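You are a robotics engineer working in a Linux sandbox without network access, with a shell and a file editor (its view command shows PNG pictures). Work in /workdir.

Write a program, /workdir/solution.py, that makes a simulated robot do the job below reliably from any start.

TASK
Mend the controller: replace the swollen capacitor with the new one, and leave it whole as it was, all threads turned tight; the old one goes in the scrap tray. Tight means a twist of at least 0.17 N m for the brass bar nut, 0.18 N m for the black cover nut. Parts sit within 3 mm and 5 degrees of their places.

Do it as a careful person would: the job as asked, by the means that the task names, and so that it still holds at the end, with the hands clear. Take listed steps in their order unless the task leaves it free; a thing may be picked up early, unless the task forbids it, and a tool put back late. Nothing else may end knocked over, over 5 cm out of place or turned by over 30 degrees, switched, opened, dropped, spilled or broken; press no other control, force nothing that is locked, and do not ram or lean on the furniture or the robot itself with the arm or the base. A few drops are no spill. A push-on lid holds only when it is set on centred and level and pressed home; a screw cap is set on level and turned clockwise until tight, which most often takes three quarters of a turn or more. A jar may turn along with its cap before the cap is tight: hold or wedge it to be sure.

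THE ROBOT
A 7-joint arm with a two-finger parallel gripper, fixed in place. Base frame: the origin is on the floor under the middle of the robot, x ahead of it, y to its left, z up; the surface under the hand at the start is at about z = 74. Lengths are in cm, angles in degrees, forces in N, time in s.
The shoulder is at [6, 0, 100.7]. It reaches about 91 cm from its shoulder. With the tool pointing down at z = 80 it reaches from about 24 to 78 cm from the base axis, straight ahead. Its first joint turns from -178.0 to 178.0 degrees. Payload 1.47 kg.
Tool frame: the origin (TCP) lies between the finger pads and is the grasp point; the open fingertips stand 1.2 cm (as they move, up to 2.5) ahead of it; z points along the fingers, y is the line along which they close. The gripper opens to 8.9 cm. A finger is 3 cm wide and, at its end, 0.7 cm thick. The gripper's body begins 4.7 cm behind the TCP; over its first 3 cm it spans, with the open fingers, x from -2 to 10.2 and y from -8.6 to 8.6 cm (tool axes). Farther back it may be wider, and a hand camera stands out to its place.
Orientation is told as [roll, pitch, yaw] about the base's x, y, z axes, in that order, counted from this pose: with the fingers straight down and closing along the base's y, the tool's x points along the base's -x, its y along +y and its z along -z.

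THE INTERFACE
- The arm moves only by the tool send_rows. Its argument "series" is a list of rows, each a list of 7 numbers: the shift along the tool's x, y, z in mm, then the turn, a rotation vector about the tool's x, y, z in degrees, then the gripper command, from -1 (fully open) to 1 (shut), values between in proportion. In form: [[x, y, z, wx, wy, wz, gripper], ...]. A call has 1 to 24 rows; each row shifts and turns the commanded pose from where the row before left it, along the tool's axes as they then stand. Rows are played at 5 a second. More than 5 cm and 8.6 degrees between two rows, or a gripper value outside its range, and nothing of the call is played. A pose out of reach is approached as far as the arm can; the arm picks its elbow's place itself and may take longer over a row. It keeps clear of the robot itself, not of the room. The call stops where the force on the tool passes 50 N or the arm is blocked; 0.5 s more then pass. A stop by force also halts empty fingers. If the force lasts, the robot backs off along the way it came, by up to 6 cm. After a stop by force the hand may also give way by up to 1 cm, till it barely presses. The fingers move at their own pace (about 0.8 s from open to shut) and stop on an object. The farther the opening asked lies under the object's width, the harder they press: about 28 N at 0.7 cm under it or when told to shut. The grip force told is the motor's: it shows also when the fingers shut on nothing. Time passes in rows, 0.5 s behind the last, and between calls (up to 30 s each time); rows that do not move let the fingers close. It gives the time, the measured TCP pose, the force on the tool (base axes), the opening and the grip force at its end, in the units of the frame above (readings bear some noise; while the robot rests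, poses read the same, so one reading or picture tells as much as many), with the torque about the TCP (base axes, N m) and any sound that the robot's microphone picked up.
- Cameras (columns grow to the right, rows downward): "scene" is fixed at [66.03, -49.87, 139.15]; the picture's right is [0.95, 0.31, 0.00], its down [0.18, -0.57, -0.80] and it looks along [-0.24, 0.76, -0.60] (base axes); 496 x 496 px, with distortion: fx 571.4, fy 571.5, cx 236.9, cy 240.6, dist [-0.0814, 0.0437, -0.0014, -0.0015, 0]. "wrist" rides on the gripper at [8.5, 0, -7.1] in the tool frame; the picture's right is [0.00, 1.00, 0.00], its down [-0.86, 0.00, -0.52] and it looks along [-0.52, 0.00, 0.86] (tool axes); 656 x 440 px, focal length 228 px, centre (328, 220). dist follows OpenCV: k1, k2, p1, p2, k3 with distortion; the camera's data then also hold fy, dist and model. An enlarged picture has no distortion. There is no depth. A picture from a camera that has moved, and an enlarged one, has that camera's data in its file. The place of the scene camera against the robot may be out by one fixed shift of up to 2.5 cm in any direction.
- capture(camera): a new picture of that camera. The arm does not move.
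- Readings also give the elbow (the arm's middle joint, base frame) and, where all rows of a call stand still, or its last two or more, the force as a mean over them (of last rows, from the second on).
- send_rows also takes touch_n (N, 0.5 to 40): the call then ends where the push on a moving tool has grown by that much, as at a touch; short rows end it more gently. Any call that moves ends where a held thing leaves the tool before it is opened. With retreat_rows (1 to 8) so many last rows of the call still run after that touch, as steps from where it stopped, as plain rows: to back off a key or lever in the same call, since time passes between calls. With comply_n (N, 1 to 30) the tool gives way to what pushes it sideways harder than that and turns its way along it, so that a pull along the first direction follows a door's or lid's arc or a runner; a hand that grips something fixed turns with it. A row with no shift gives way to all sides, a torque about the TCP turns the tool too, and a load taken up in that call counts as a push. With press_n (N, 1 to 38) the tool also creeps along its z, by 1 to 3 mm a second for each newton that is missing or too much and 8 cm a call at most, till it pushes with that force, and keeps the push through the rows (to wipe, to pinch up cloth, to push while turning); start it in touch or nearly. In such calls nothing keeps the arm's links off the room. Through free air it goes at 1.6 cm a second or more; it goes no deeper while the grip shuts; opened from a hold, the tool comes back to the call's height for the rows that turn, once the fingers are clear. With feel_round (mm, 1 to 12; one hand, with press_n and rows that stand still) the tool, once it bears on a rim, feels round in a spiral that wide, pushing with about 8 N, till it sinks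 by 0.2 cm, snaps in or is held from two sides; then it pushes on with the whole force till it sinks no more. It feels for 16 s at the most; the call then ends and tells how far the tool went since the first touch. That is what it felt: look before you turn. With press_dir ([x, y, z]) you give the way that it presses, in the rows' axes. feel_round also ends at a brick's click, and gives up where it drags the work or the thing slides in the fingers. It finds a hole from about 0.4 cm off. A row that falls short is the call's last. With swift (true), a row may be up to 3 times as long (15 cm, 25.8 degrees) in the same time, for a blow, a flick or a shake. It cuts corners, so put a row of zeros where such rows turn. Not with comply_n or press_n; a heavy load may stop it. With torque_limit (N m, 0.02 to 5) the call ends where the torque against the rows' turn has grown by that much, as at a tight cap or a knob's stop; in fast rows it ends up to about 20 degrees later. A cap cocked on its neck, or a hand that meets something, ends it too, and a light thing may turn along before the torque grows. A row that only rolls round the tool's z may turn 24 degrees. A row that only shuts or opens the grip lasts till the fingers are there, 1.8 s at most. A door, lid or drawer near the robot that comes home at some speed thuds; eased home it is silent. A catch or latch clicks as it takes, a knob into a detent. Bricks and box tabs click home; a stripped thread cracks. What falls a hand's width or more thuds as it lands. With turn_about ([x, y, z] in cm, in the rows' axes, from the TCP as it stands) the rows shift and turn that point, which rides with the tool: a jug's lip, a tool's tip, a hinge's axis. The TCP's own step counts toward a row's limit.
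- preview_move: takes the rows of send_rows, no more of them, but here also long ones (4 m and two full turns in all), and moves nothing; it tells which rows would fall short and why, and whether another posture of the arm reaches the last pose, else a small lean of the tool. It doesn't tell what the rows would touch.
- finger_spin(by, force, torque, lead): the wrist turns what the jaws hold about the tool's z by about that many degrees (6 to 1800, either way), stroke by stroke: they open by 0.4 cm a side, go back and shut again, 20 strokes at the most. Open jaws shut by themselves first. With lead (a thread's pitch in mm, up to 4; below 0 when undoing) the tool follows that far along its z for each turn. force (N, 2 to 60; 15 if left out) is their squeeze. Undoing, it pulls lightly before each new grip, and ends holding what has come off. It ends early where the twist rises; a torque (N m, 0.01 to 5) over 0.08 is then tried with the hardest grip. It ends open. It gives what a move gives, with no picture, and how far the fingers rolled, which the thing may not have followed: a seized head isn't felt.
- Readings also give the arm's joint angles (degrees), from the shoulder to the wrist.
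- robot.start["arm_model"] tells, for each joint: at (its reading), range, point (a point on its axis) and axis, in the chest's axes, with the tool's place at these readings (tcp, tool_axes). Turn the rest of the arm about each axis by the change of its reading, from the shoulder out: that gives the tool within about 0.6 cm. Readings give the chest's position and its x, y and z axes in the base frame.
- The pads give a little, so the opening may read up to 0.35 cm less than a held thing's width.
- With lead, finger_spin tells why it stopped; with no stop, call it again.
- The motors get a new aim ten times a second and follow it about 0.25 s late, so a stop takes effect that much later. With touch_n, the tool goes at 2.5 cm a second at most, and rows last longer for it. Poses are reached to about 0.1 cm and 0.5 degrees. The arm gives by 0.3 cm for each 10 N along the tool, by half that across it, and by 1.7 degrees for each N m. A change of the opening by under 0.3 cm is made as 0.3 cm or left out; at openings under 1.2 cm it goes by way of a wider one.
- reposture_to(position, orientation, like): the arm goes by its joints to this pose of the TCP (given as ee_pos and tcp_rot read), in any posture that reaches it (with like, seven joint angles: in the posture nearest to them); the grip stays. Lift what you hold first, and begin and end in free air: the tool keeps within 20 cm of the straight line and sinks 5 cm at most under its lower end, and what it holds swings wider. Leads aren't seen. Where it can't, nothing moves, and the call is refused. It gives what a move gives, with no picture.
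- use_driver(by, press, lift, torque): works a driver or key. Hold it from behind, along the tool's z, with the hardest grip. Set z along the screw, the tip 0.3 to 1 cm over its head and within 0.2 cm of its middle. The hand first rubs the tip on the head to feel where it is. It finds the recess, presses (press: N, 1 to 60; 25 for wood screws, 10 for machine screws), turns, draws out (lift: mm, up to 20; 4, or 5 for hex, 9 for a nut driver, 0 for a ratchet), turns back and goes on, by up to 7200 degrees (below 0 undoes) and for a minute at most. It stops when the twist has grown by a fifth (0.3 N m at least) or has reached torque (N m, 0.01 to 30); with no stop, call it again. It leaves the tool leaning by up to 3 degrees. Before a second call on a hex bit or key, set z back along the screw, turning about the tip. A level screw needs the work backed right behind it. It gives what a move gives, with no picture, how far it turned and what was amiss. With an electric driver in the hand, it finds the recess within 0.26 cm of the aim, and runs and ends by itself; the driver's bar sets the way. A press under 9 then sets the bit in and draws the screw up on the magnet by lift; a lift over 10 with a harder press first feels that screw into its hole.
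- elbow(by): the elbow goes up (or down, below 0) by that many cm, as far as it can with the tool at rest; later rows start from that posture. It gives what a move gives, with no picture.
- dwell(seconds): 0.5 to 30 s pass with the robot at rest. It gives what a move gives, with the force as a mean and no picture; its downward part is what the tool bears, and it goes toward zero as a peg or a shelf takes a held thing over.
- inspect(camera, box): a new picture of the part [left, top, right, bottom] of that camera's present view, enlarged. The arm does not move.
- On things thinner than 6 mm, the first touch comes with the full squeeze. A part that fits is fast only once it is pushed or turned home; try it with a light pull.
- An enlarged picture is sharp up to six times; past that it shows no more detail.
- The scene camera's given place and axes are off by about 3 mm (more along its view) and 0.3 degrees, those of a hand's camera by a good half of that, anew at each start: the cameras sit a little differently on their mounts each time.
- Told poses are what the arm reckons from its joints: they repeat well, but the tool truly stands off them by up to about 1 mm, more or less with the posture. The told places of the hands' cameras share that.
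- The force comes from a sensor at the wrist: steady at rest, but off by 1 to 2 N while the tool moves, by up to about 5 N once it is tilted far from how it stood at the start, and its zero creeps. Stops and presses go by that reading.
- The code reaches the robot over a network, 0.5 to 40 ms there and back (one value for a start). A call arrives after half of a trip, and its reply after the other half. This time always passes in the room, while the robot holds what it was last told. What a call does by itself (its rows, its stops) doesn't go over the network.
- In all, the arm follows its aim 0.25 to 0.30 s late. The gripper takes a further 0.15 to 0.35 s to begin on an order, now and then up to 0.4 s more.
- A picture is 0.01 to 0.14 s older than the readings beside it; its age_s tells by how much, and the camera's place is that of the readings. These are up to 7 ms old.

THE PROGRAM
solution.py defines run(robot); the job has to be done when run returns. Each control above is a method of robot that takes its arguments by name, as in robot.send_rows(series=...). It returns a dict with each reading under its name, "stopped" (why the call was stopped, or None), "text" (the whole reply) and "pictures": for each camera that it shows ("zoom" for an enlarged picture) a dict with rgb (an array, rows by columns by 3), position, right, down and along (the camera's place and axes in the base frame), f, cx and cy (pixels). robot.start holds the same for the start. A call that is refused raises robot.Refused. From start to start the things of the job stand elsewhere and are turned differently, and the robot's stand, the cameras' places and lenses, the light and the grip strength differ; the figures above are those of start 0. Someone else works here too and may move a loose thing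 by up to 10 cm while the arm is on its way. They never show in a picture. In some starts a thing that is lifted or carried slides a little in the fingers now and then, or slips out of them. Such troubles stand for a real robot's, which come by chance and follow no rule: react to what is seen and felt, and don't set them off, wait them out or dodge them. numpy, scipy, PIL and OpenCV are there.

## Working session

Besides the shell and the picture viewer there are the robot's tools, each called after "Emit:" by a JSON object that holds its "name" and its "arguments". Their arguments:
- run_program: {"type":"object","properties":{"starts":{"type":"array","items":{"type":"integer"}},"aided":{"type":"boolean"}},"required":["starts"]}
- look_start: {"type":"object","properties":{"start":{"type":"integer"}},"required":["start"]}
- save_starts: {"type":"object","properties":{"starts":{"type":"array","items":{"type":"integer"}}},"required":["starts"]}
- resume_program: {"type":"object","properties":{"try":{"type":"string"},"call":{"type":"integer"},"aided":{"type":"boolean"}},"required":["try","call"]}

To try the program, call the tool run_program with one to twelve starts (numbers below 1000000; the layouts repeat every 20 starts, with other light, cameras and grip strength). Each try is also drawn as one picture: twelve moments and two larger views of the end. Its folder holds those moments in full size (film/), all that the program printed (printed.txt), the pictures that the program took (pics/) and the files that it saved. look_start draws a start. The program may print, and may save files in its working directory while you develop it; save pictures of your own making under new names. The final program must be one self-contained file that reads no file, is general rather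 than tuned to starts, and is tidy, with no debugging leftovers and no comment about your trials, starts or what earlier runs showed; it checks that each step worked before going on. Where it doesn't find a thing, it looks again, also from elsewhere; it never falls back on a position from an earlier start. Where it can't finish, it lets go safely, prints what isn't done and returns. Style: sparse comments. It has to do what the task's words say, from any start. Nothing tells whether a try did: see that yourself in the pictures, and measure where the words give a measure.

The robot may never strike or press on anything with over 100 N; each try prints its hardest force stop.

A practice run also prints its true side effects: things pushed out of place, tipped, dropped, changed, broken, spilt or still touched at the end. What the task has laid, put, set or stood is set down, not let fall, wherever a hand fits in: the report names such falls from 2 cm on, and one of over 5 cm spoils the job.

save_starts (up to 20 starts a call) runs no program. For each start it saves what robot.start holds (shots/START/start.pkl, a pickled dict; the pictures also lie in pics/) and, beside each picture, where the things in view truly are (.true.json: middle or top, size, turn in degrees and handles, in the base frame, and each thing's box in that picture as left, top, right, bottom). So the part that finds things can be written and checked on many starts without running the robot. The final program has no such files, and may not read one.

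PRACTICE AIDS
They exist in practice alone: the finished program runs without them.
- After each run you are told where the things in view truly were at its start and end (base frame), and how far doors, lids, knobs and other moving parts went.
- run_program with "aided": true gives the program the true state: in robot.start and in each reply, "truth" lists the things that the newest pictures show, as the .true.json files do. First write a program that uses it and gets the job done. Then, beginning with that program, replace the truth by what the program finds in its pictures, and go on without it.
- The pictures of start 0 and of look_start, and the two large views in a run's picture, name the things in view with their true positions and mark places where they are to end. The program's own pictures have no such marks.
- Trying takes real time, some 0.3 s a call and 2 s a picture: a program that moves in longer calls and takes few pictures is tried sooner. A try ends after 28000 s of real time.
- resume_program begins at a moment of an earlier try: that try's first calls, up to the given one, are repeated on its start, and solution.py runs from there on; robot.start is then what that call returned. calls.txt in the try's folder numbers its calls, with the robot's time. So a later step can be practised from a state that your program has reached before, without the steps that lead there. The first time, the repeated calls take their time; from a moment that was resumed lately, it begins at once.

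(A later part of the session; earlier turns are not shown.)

```bash
cd /workdir && cat dev/collect.py dev/pm.py; ls runs/020_start2 | head -100
```

```text
import pickle

NAMES = dict(cover='controller cover', chassis='controller chassis', black='black cover nut', brass='brass bar nut', bar='red clamp bar',
             old='swollen capacitor', new='new capacitor', tray='scrap tray')


class Collect:
    def __init__(s, robot):
        s.r = robot; s.a = Arm(robot); s.T = {}; s.n = 0; s.note(robot.start)
        s.z0 = 0

    def note(s, rep):
        for t in rep.get('truth', []):
            for k, n in NAMES.items():
                if t['name'] == n and 'centre' in t: s.T[k] = t
                elif t['name'] == n and 'top' in t: s.T['tray'] = dict(t, centre=[t['top'][0], t['top'][1], 76.6], tilt=0, foot_top_z=[74.9, 78.4])

    def log(s, *a):
        r = s.a.reply
        print(r['time_s'], *a, flush=True)

    def save(s, tag, rep, key):
        pic = dict(rep['pictures'][key]); pic['png'] = cv2.imencode('.png', pic.pop('rgb')[:, :, ::-1])[1]
        s.note(rep); s.n += 1
        pickle.dump(dict(pic, tool=s.a.tool, width=s.a.width, truth=rep.get('truth'), known=dict(s.T)), open(f'{s.n:03d}_{tag}.pkl', 'wb'))
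        return pic

    def full(s, tag, cam='wrist'):
        return s.save(tag, s.r.capture(camera=cam), cam)

    def zoom(s, tag, P, radius):
        q = apply(inverse(s.a.tool), P) - [8.5, 0, -7.14]
        z = q @ [-0.5177, 0, 0.8556]
        u = 328 + 227.6 * q[1] / z; v = 220 + 227.6 * (q @ [-0.8556, 0, -0.5177]) / z
        h = min(220, max(37, 227.6 * radius / z)); w = h * 656 / 440
        u = np.clip(u, w, 656 - w); v = np.clip(v, h, 440 - h)
        return s.save(tag, s.r.inspect(camera='wrist', box=[int(u - w), int(v - h), int(u + w), int(v + h)]), 'zoom')

    def P(s, k):
        t = s.T[k]; yaw = t['yaw'] - (90 if k in ('old', 'new') else 0)
        return pose(t['centre'], yaw)

    def travel(s, goal, z=None):
        a = s.a
        z = goal[2, 3] if z is None else z
        if a.aim[2, 3] < z - 0.3: a.go(at_height(a.aim, z), step=2.5)
        turn = a.turn_to(goal)
        if abs(turn) > 60 and a.opening > 0: a.roll(-turn)
        ok = a.go(at_height(goal, max(z, goal[2, 3])), step=3.5)
        if not ok: s.log('TRAVEL STOP', a.reply['stopped'])
        s.sounds()

    def sounds(s):
        t = s.a.reply['text']
        if 'sound' in t or 'hear' in t: s.log('SOUND', [l for l in t.split('\n') if 'sound' in l or 'hear' in l])

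    def hover(s, k, grasp, opening, z, radius, tag):
        """grasp: function of the part's pose"""
        s.a.opening = opening
        for _ in range(3):
            before = s.P(k)
            s.travel(at_height(grasp(before), z))
            s.zoom(tag, before[:3, 3], radius)
            d = np.linalg.norm(s.P(k)[:3, 3] - before[:3, 3])
            if d < 0.3: break
            s.log('MOVED', k, d.round(1), before[:3, 3], yaw_of(before), s.T[k])
            s.full(tag + '_moved'); s.full(tag + '_moved_scene', 'scene')
        return grasp(s.P(k))

    def grab(s, goal, w):
        a = s.a
        if not a.go(goal, touch_n=6): s.log('DESCENT STOP', (a.tool[:3, 3] - goal[:3, 3]).round(2)); s.full('descent_stop'); s.full('descent_stop_scene', 'scene')
        got = a.grip(0)
        s.log('grip', got, a.reply['finger_force'])
        if abs(got - w) > 0.3: s.full('badgrip'); raise Trouble('grip')

    def rel(s, k):
        s.note(s.a.reply)
        r = inverse(s.a.tool) @ s.P(k)
        return r

    def held(s, k, tag, radius, w):
        s.zoom(tag, s.P(k)[:3, 3] if k == 'cover' and False else apply(s.a.tool, (0, 0, 1.5)), radius)
        r = s.rel(k)
        s.log('held', k, tag, r[:3, 3].round(1), 'yaw', round(wrap(yaw_of(s.P(k)) - yaw_of(s.a.tool))), 'tilt', s.T[k]['tilt'], 'w', s.a.width)
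        if s.a.width < w - 0.5:
            s.full('lost'); s.full('lost_scene', 'scene'); s.log('LOST', k, s.T[k]); raise Trouble('lost')
        return r

    def put(s, goal, opening, touch=2.5):
        a = s.a
        if not a.go(shifted(goal, 0.7 * UP), touch_n=8): s.log('EARLY TOUCH', (a.tool[2, 3] - goal[2, 3]).round(2)); s.full('early')
        else:
            a.go(shifted(goal, -0.8 * UP), step=0.15, touch_n=touch)
            s.log('touch', (a.tool[2, 3] - goal[2, 3]).round(2), a.reply['force'], 'w', a.width)
        s.sounds()
        if opening: a.grip(opening); s.sounds()

    def undo(s, k, lo, hi, gap):
        a = s.a; turned = 0
        for n in range(40):
            if n: a.play(a.grip_rows(gap) + a.roll_rows(hi - lo) + a.grip_rows(0) + a.roll_rows(lo - hi, 0.1))
            else: a.roll(lo - hi, 0.1)
            turned += hi - lo
            if turned > 1300:
                z = a.aim.copy()
                if a.lift(0.4, step=0.1, touch_n=4): s.log('off after', turned); return
                a.go(z)
        raise Trouble('undo')

    def screw(s, k, span, gap):
        a = s.a
        turned = 0; z0 = a.tool[2, 3]
        while True:
            a.play(a.roll_rows(span), press_n=4); turned += span
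            if turned >= 400:
                z = a.aim.copy()
                free = a.lift(0.9, step=0.1, touch_n=8); a.go(z, touch_n=4)
                s.note(a.reply); s.log('engaged', not free, turned, s.T[k]['foot_top_z'], a.tool[2, 3])
                if not free: break
            if turned > 900: s.full('not_engaged'); raise Trouble('engage')
            a.grip(gap); a.go(at_height(a.aim, z0)); a.play(a.roll_rows(-span) + a.grip_rows(0))
        for n in range(40):
            a.play(a.grip_rows(gap) + a.roll_rows(-span) + a.grip_rows(0))
            T = []
            pieces = 1 if n * span < 1000 else int(np.ceil(span / 14))
            for j in range(pieces):
                a.roll(span / pieces, 0.1); T.append(a.reply['ft_torque'][2]); s.sounds()
                if len(T) >= 5 and np.mean(T[-5:]) > 0.3: break
            if np.mean(T[-5:]) > 0.06: s.note(a.reply); s.log(n, T, s.T[k]['yaw'], s.T[k]['foot_top_z'], a.tool[2, 3].round(2))
            if pieces > 1 and np.mean(T[-5:]) > 0.17 and (k == 'brass' and np.mean(T) > 0.12 or np.mean(T[-5:]) > 0.26): return
        raise Trouble('screw')

    def run(s):
        a = s.a
        s.save('start_scene', s.r.start, 'scene'); s.save('start_wrist', s.r.start, 'wrist')
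        kit = at_height(s.P('cover'), 0); Y = yaw_of(kit)
        K = lambda x, y, z, dy=0: pointing_down(apply(kit, (x, y, z)), Y + dy)
        a.go(at_height(a.aim, max(a.aim[2, 3], 112)))
        if abs(a.reply['joint angles'][2]) > 15:
            p = a.aim[:3, 3]; azi = np.degrees(np.arctan2(p[1], p[0] - 6))
            try:
                a.read(s.r.reposture_to(position=[float(v) for v in p], orientation=[0, 0, float(wrap(Y - 180))], like=[float(azi), 0, 0, 100, 0, 80, float(wrap(azi - Y))])); a.aim = a.tool.copy()
                s.log('reposture', a.reply['joint angles'], a.reply['stopped'])
            except s.r.Refused as e: s.log('REFUSED', e)
        for n, (dy, x, y, z) in enumerate([(-180, -4, -2, 100), (-90, 0, -6, 97), (0, 5, -2, 100)]):
            s.travel(K(x, y, max(z, 106 if n == 0 else 0), dy)); a.go(K(x, y, z, dy))
            s.full(f'cal{n}'); s.log('cal', a.reply['joint angles'])
        # black nut
        az = lambda p: np.degrees(np.arctan2(p[1], p[0] - 6))
        nut = lambda j7: lambda p: pointing_down(p[:3, 3] + [0, 0, 1.9], az(p[:3, 3]) - 180 - j7)
        g = s.hover('black', nut(140), 4.8, 94, 3, 'black_on')
        kit = at_height(s.P('cover'), 0); Y = yaw_of(kit)
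        s.grab(g, 3.1); s.undo('black', -140, 140, 4.0)
        a.lift(3); s.held('black', 'black_held', 2.5, 3.1)
        s.travel(K(-20, -13, 91)); a.go(K(-20, -13, 83)); s.held('black', 'black_held2', 2.5, 3.1)
        s.put(K(-20, -13, 77.8), 4.4); a.lift(8); s.zoom('black_parked', s.P('black')[:3, 3], 3)
        # cover
        handle = lambda p: p @ pointing_down((-2, 0, 6.3), 0)
        g = s.hover('cover', handle, 3.2, 98, 14, 'cover_on')
        s.grab(g, 1.4); a.go(at_height(a.aim, 98.5), step=1.5); s.held('cover', 'cover_held', 14, 1.4)
        s.travel(K(-27.5, 0, 98.5)); s.held('cover', 'cover_held2', 14, 1.4)
        s.put(K(-27.5, 0, 86.85), 3.2); a.go(at_height(a.aim, 97)); s.full('cover_parked')
        # brass nut
        s.travel(K(5, -1, 97)); s.full('open_D'); s.travel(K(0, -6, 95, -90)); s.full('open_90')
        kit = at_height(s.P('chassis'), 0); Y = yaw_of(kit)
        bn = lambda dy, dz=2.0: lambda p: pointing_down(p[:3, 3] + [0, 0, dz], Y + dy)
        g = s.hover('brass', bn(-132), 3.5, 90, 2.5, 'brass_on')
        s.grab(g, 2.45); s.undo('brass', 0, 84, 3.1)
        a.lift(3); s.held('brass', 'brass_held', 2.5, 2.45)
        s.travel(K(7, -13.5, 90)); s.held('brass', 'brass_held2', 2.5, 2.45)
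        s.put(K(7, -13.5, 77.8), 3.8); a.lift(8); s.zoom('brass_parked', s.P('brass')[:3, 3], 3)
        # bar
        bar = lambda p: p @ pointing_down((0, 0, 2.15), -90) if abs(wrap(yaw_of(p) - Y)) < 20 or abs(wrap(yaw_of(p) - Y - 90)) < 45 else p @ pointing_down((0, 0, 2.15), 90)
        bar = lambda p: p @ pointing_down((0, 0, 2.15), -90)
        g = s.hover('bar', bar, 2.8, 91, 7, 'bar_on')
        s.grab(g, 1.2); a.go(at_height(a.aim, 89), step=1); s.held('bar', 'bar_held', 7, 1.2)
        s.travel(K(-7, -13.5, 89)); s.held('bar', 'bar_held2', 7, 1.2)
        s.put(K(-7, -13.5, 78.0), 2.8); a.lift(9); s.zoom('bar_parked', s.P('bar')[:3, 3], 7)
        # old capacitor
        cap = lambda p: p @ pointing_down((-1.15, 0, 1.2), 0)
        g = s.hover('old', cap, 5.5, 91, 8, 'old_on')
        s.grab(g, 4.48); a.go(at_height(a.aim, 90.5), step=1.5); s.held('old', 'old_held', 7, 4.48)
        for _ in range(2):
            tray = at_height(s.P('tray'), 0)
            s.travel(tray @ pointing_down((-1, 0, 90.5), 0)); s.full('tray_over'); s.held('old', 'old_held2', 7, 4.48)
            if np.linalg.norm(s.P('tray')[:2, 3] - tray[:2, 3]) < 0.4: break
            s.log('MOVED tray', s.T['tray'])
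        s.put(tray @ pointing_down((-1, 0, 78.7), 0), 5.5); a.go(at_height(a.aim, 92)); s.full('tray_after')
        s.travel(K(2, -1, 95)); s.full('empty_D')
        # new capacitor
        g = s.hover('new', cap, 5.8, 91, 8, 'new_on')
        s.grab(g, 4.48); a.go(at_height(a.aim, 90.5), step=1.5); s.held('new', 'new_held', 7, 4.48)
        s.travel(K(-4.6, -1.5, 90.5)); r = s.held('new', 'new_held2', 7, 4.48); s.full('new_over')
        kit = at_height(s.P('chassis'), 0); Y = yaw_of(kit)
        s.put(kit @ pose((-3.45, -1.5, 78.1)) @ inverse(r), 5.4, 5); a.go(at_height(a.aim, 91)); s.zoom('new_in', s.P('new')[:3, 3], 8)
        s.log('placed', s.T['new']['centre'], s.T['new']['yaw'])
        # bar
        g = s.hover('bar', bar, 2.8, 88, 7, 'bar_again')
        s.grab(g, 1.2); a.go(at_height(a.aim, 89), step=1.5); s.held('bar', 'bar_held3', 7, 1.2)
        s.travel(K(-2.2, -1.5, 89, -90)); r = s.held('bar', 'bar_held4', 7, 1.2); s.full('bar_over')
        kit = at_height(s.P('chassis'), 0); Y = yaw_of(kit)
        s.put(kit @ pose((-2.2, -1.5, 81.45)) @ inverse(r), 2.8); a.go(at_height(a.aim, 91)); s.zoom('bar_in', s.P('bar')[:3, 3], 7)
        s.log('placed', s.T['bar']['centre'])
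        # brass nut
        g = s.hover('brass', bn(0, 2.1), 3.8, 88, 3, 'brass_again')
        s.grab(g, 2.45); a.go(at_height(a.aim, 89), step=1.5); s.held('brass', 'brass_held3', 2.5, 2.45)
        s.travel(K(-2.2, -5.7, 89, -48)); r = s.held('brass', 'brass_held4', 4, 2.45)
        kit = at_height(s.P('chassis'), 0); Y = yaw_of(kit)
        g = K(-2.2, -5.7, 84.39, -48); g = shifted(g, -g[:3, :2] @ r[:2, 3] * (np.abs(r[:2, 3]).max() > 0.15))
        s.put(g, None, 2); s.screw('brass', 84, 3.1); a.grip(3.1); a.go(at_height(a.aim, 91)); s.zoom('brass_in', s.P('brass')[:3, 3], 3)
        s.travel(K(5, -1, 97)); s.full('closed_D')
        # cover
        g = s.hover('cover', lambda p: p @ pointing_down((-2, 0, 6.35), 0), 3.2, 98, 14, 'cover_again')
        s.grab(g, 1.4); a.go(at_height(a.aim, 98.5), step=1.5); s.held('cover', 'cover_held3', 14, 1.4)
        s.travel(K(-2, 0, 98.5)); r = s.held('cover', 'cover_held4', 14, 1.4); s.full('cover_over_scene', 'scene')
        kit = at_height(s.P('chassis'), 0); Y = yaw_of(kit)
        s.put(kit @ pose((0, 0, 81.1)) @ inverse(r), 3.2, 4); a.go(at_height(a.aim, 98)); s.full('cover_in')
        s.log('placed', s.T['cover']['centre'])
        s.zoom('stud', apply(kit, (5.5, 0, 85)), 3)
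        # black nut
        g = s.hover('black', bn(0, 1.9), 4.6, 90, 3, 'black_again')
        s.grab(g, 3.1); a.go(at_height(a.aim, 92), step=1.5); s.held('black', 'black_held3', 2.5, 3.1)
        p = apply(kit, (5.5, 0, 88.03)); g = pointing_down(p, az(p) - 180 + 140)
        s.travel(at_height(g, 92)); r = s.held('black', 'black_held4', 4, 3.1)
        g = shifted(g, -g[:3, :2] @ r[:2, 3] * (np.abs(r[:2, 3]).max() > 0.15))
        s.put(g, None, 2); s.screw('black', 280, 4.0); a.grip(4.4); a.go(at_height(a.aim, 95)); s.zoom('black_in', s.P('black')[:3, 3], 3)
        a.go(at_height(a.aim, 104)); s.full('end')
        s.log('DONE')


def run(robot):
    c = Collect(robot)
    try:
        c.run()
    except Trouble as e:
        c.log('TROUBLE', e)
import pickle, glob, cv2, numpy as np, sys
def load(f):
    d = pickle.load(open(f, 'rb')); d['rgb'] = cv2.imdecode(d['png'], 1)[:, :, ::-1].copy(); return d
def montage(ims, cols, w=328, out='/tmp/m1.png', labels=None):
    h = int(w * 440 / 656); T = []
    for i, im in enumerate(ims):
        s = min(w / im.shape[1], h / im.shape[0]); r = cv2.resize(im, None, fx=s, fy=s, interpolation=cv2.INTER_AREA)
        t = np.zeros((h, w, 3), np.uint8); t[:r.shape[0], :r.shape[1]] = r[:h, :w, ::-1]
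        if labels: cv2.putText(t, labels[i], (2, 12), 0, 0.42, (255, 0, 255), 1)
        T.append(t)
    while len(T) % cols: T.append(np.zeros_like(T[0]))
    cv2.imwrite(out, np.vstack([np.hstack(T[i:i + cols]) for i in range(0, len(T), cols)]))
if __name__ == '__main__':
    cols, w = int(sys.argv[1]), int(sys.argv[2]); fs = [f for p in sys.argv[3:] for f in sorted(glob.glob(p))]
    montage([load(f)['rgb'] for f in fs], cols, w, labels=[f.split('/')[-2][4:] + ' ' + f.split('/')[-1][4:-4] for f in fs])
001_start_scene.pkl
002_start_wrist.pkl
003_cal0.pkl
004_cal1.pkl
005_cal2.pkl
006_black_on.pkl
007_black_held.pkl
008_black_held2.pkl
009_black_parked.pkl
010_cover_on.pkl
011_cover_held.pkl
012_cover_held2.pkl
013_cover_parked.pkl
014_open_D.pkl
015_open_90.pkl
016_brass_on.pkl
017_brass_held.pkl
018_brass_held2.pkl
019_brass_parked.pkl
020_bar_on.pkl
021_bar_held.pkl
022_bar_held2.pkl
023_bar_parked.pkl
024_old_on.pkl
025_old_held.pkl
026_tray_over.pkl
027_old_held2.pkl
028_tray_after.pkl
029_empty_D.pkl
030_new_on.pkl
031_new_held.pkl
032_new_held2.pkl
033_new_over.pkl
034_new_in.pkl
035_bar_again.pkl
036_bar_held3.pkl
037_bar_held4.pkl
038_bar_over.pkl
039_bar_in.pkl
040_brass_again.pkl
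041_brass_held3.pkl
042_brass_held4.pkl
043_brass_in.pkl
044_closed_D.pkl
045_cover_again.pkl
046_cover_held3.pkl
047_cover_held4.pkl
048_cover_over_scene.pkl
049_cover_in.pkl
050_stud.pkl
051_black_again.pkl
052_black_held3.pkl
053_black_held4.pkl
054_black_in.pkl
055_end.pkl
calls.txt
film
film.png
pics
printed.txt
solution.py
```

```bash
cd /workdir && python3 dev/pm.py 4 480 'runs/020_start2/00[3-9]*.pkl' 'runs/020_start2/01[0-9]*.pkl' 'runs/020_start2/02[0-2]*.pkl' && cp /tmp/m1.png /tmp/ma.png && python3 dev/pm.py 4 480 'runs/020_start2/02[3-9]*.pkl' 'runs/020_start2/03[0-9]*.pkl' 'runs/020_start2/04[0-2]*.pkl' && cp /tmp/m1.png /tmp/mb.png && python3 dev/pm.py 4 480 'runs/020_start2/04[3-9]*.pkl' 'runs/020_start2/05[0-9]*.pkl' 'runs/020_start2/00[1-2]*.pkl'
```

```text
(no output)
```

View /tmp/ma.png

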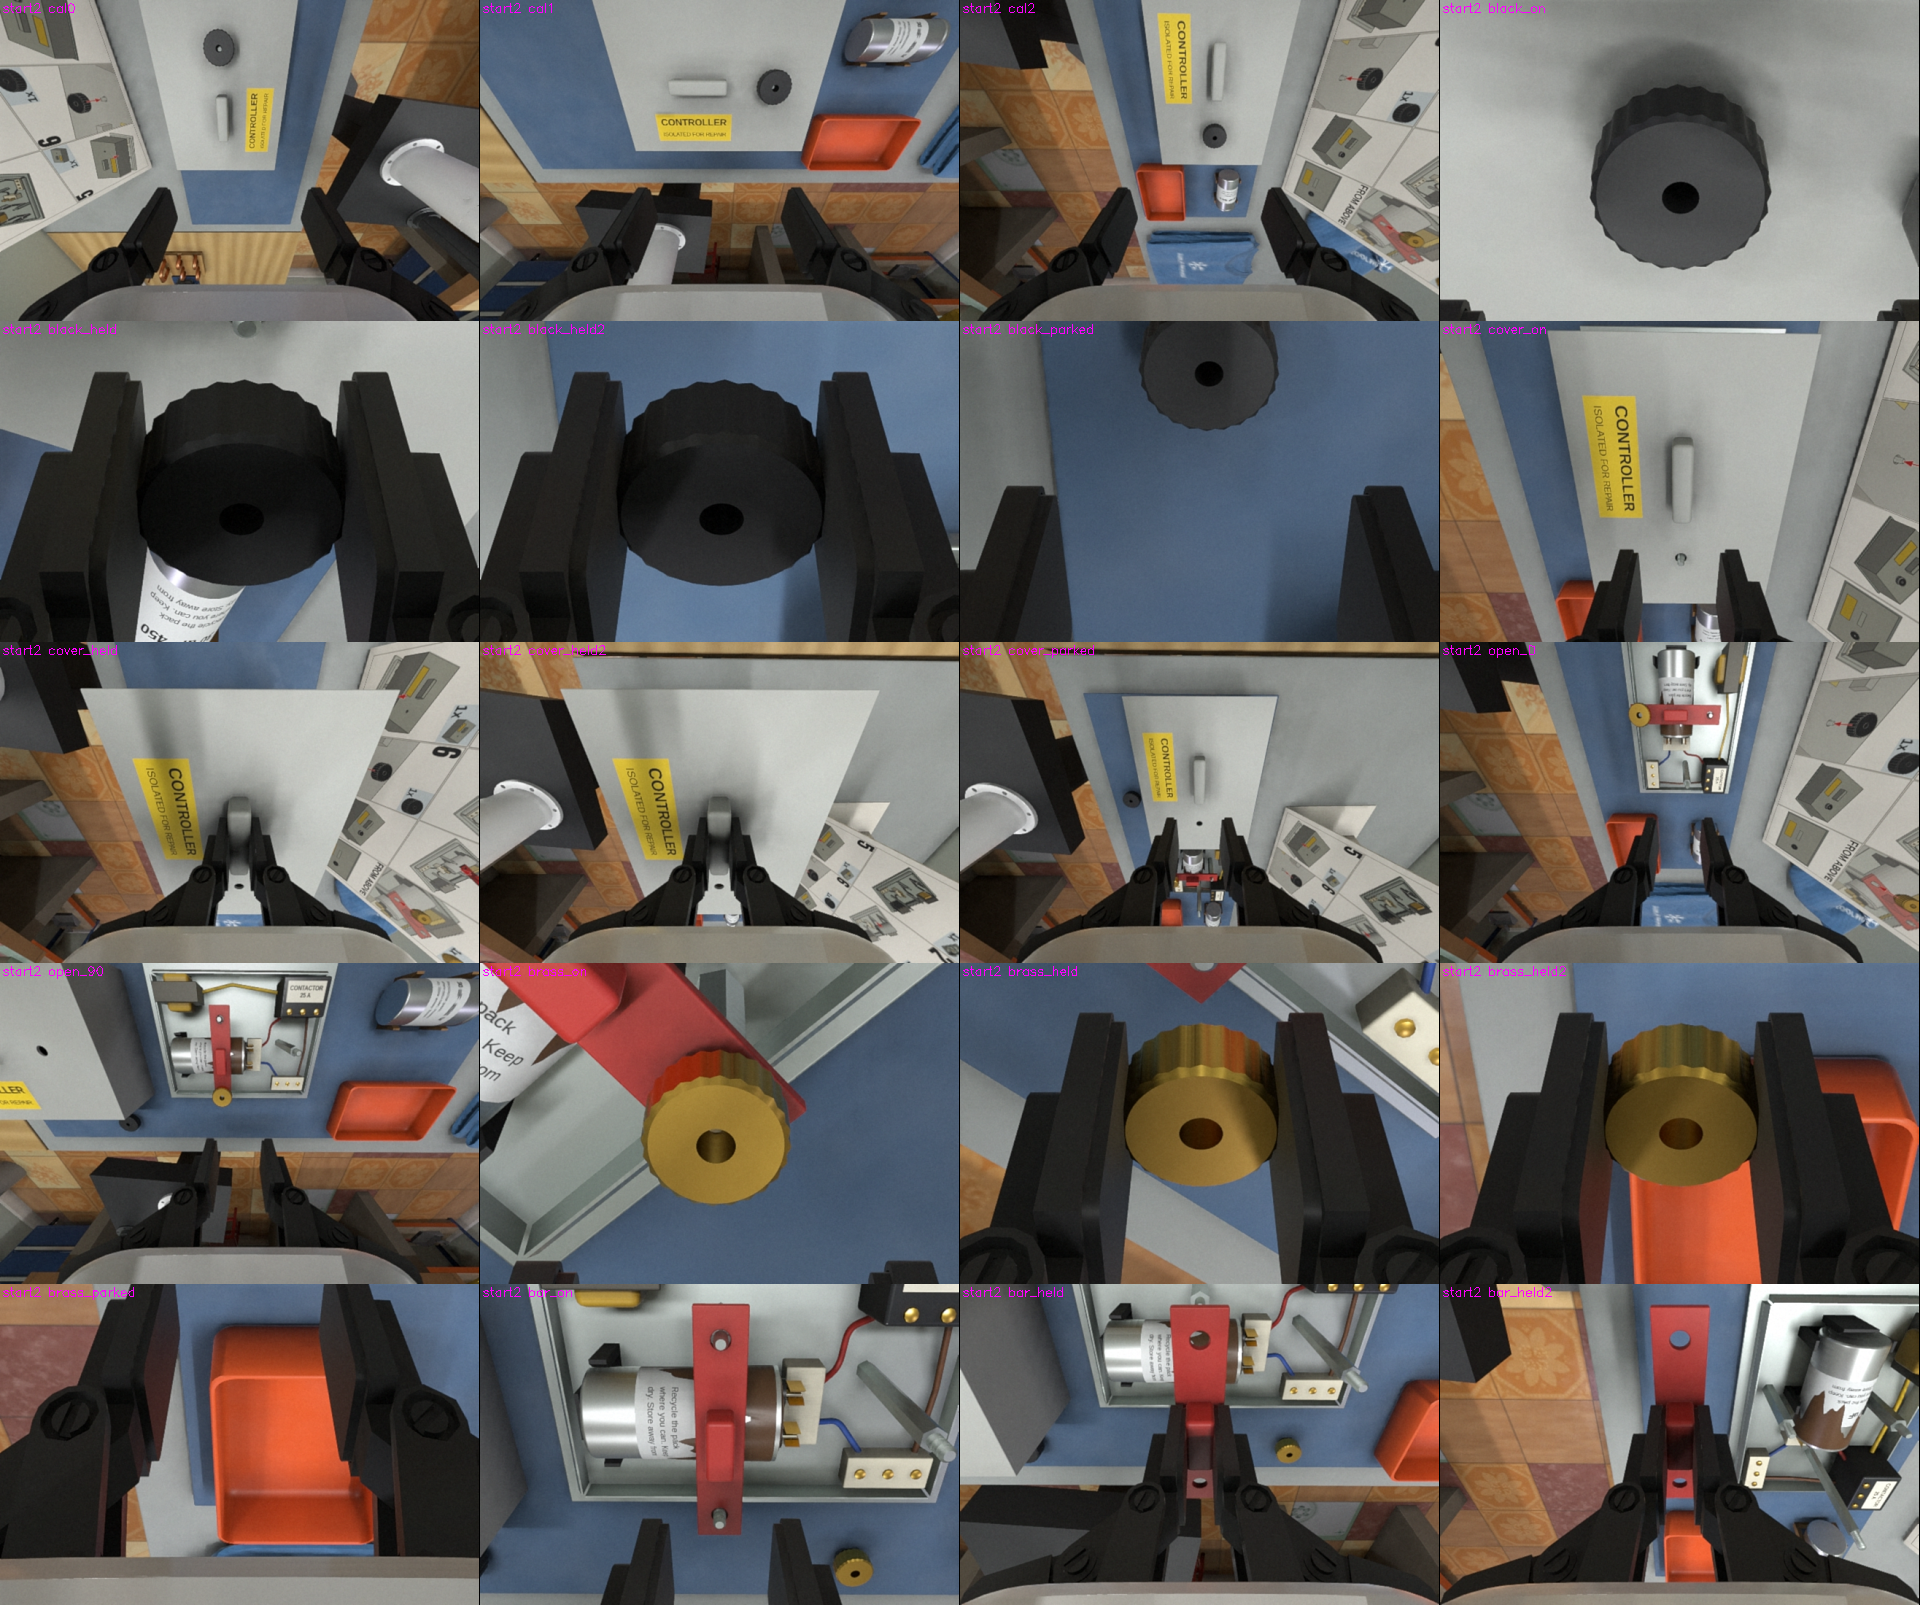

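View /tmp/mb.png

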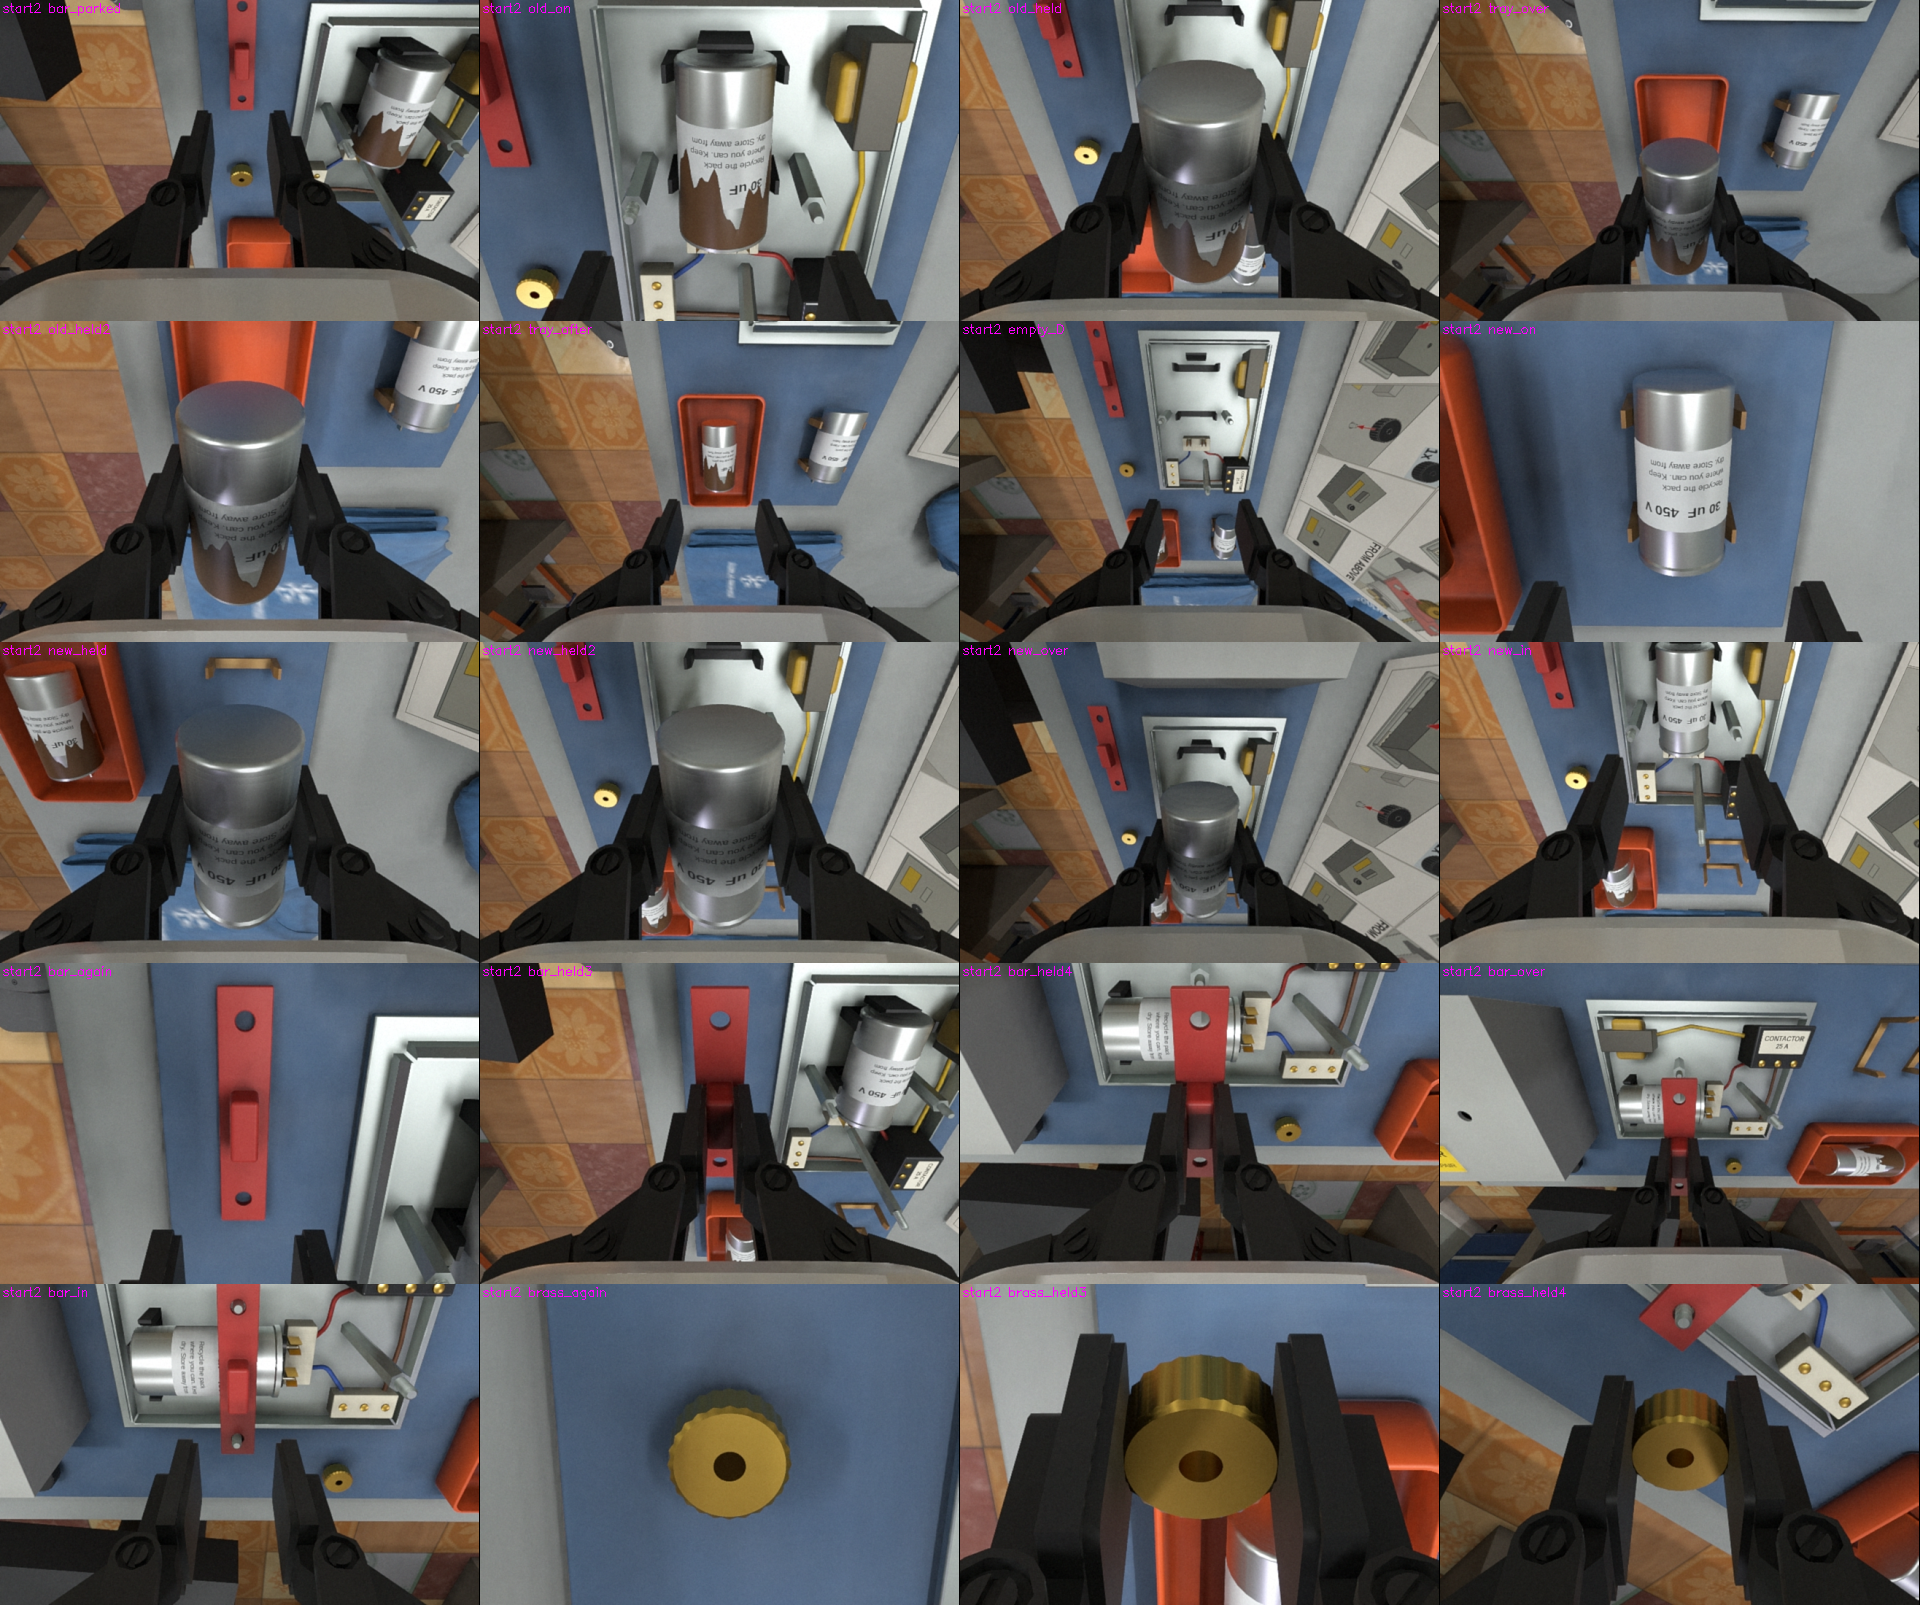

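View /tmp/m1.png

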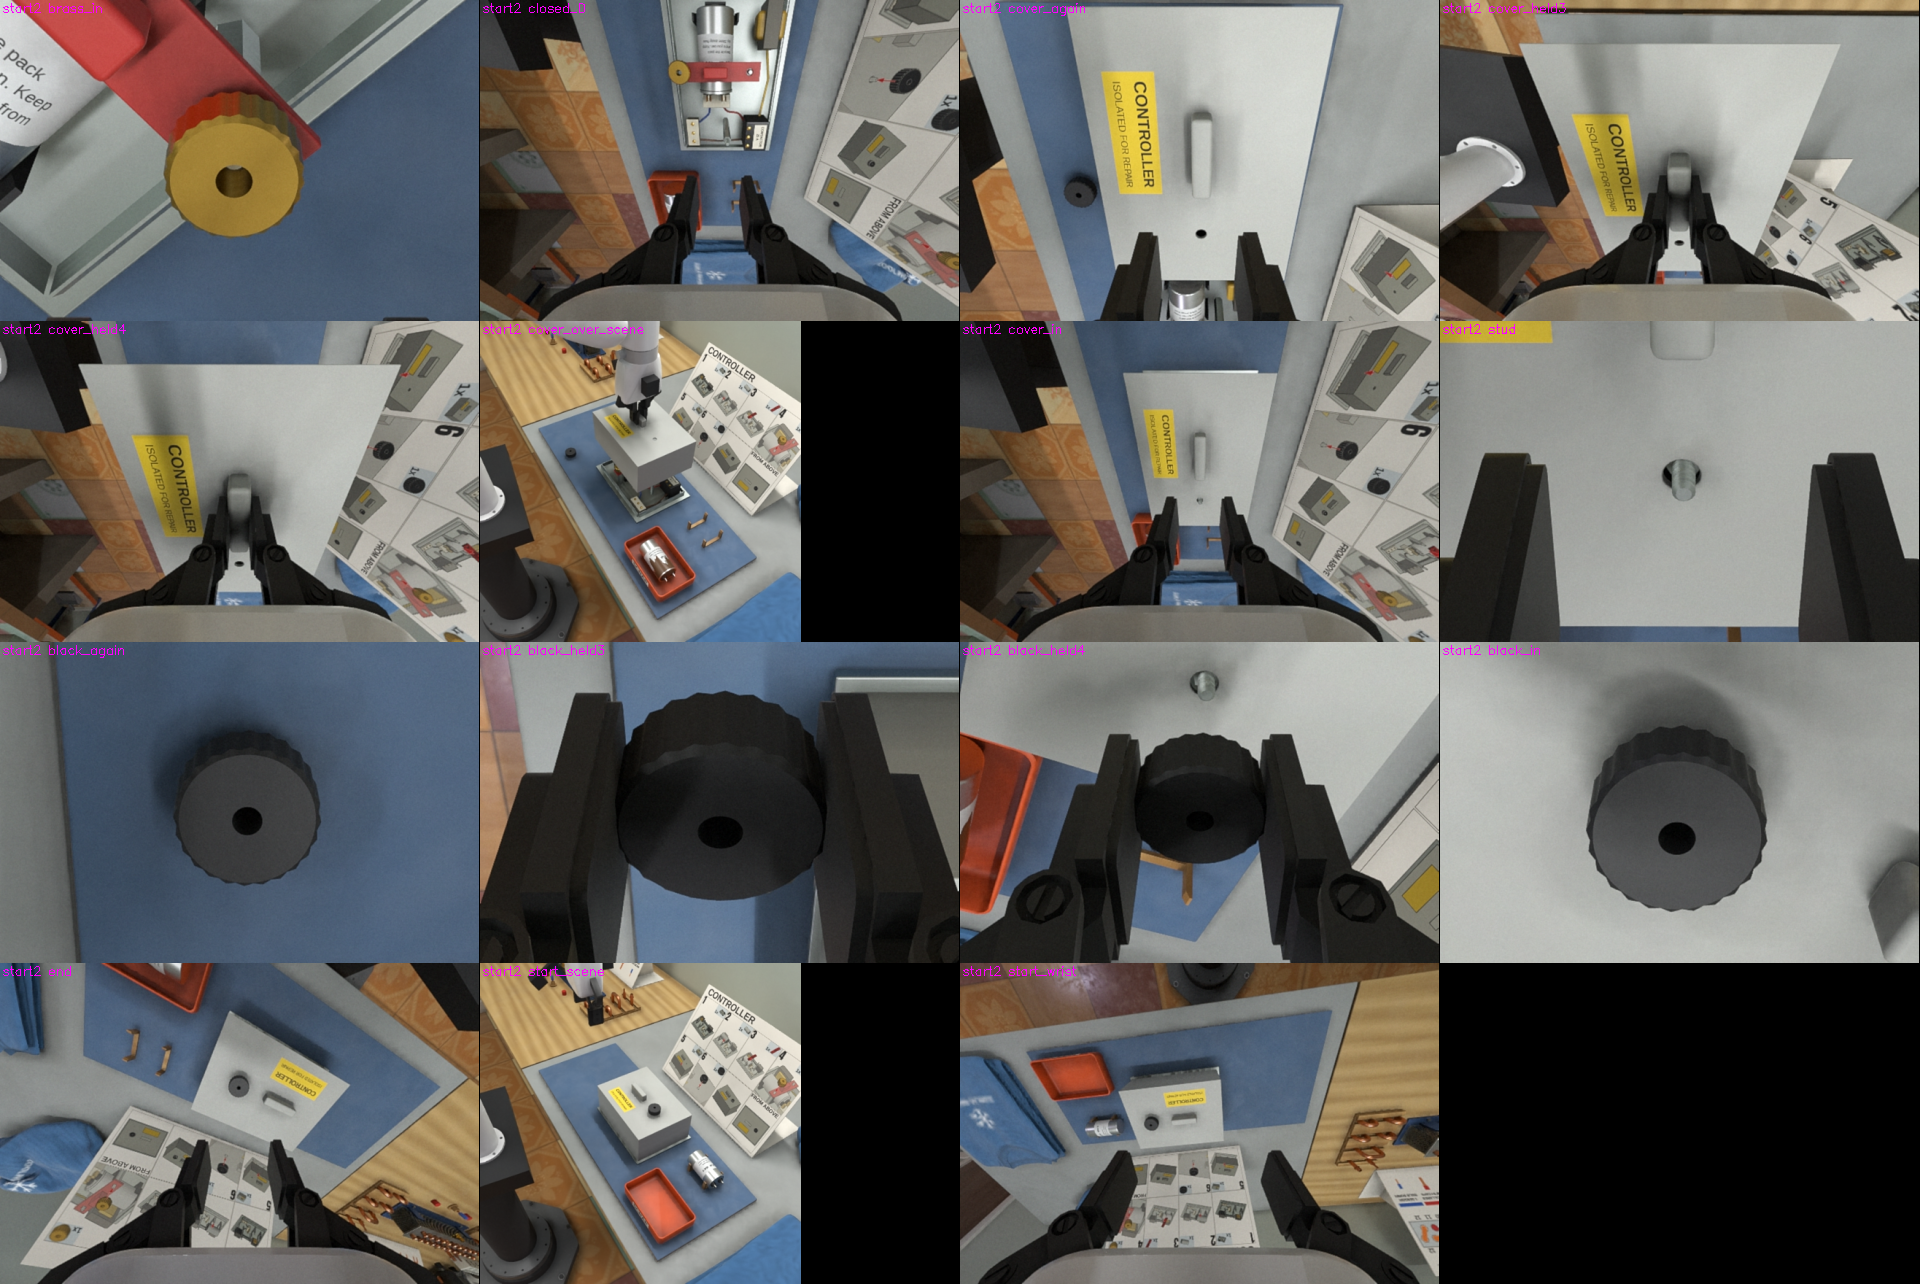

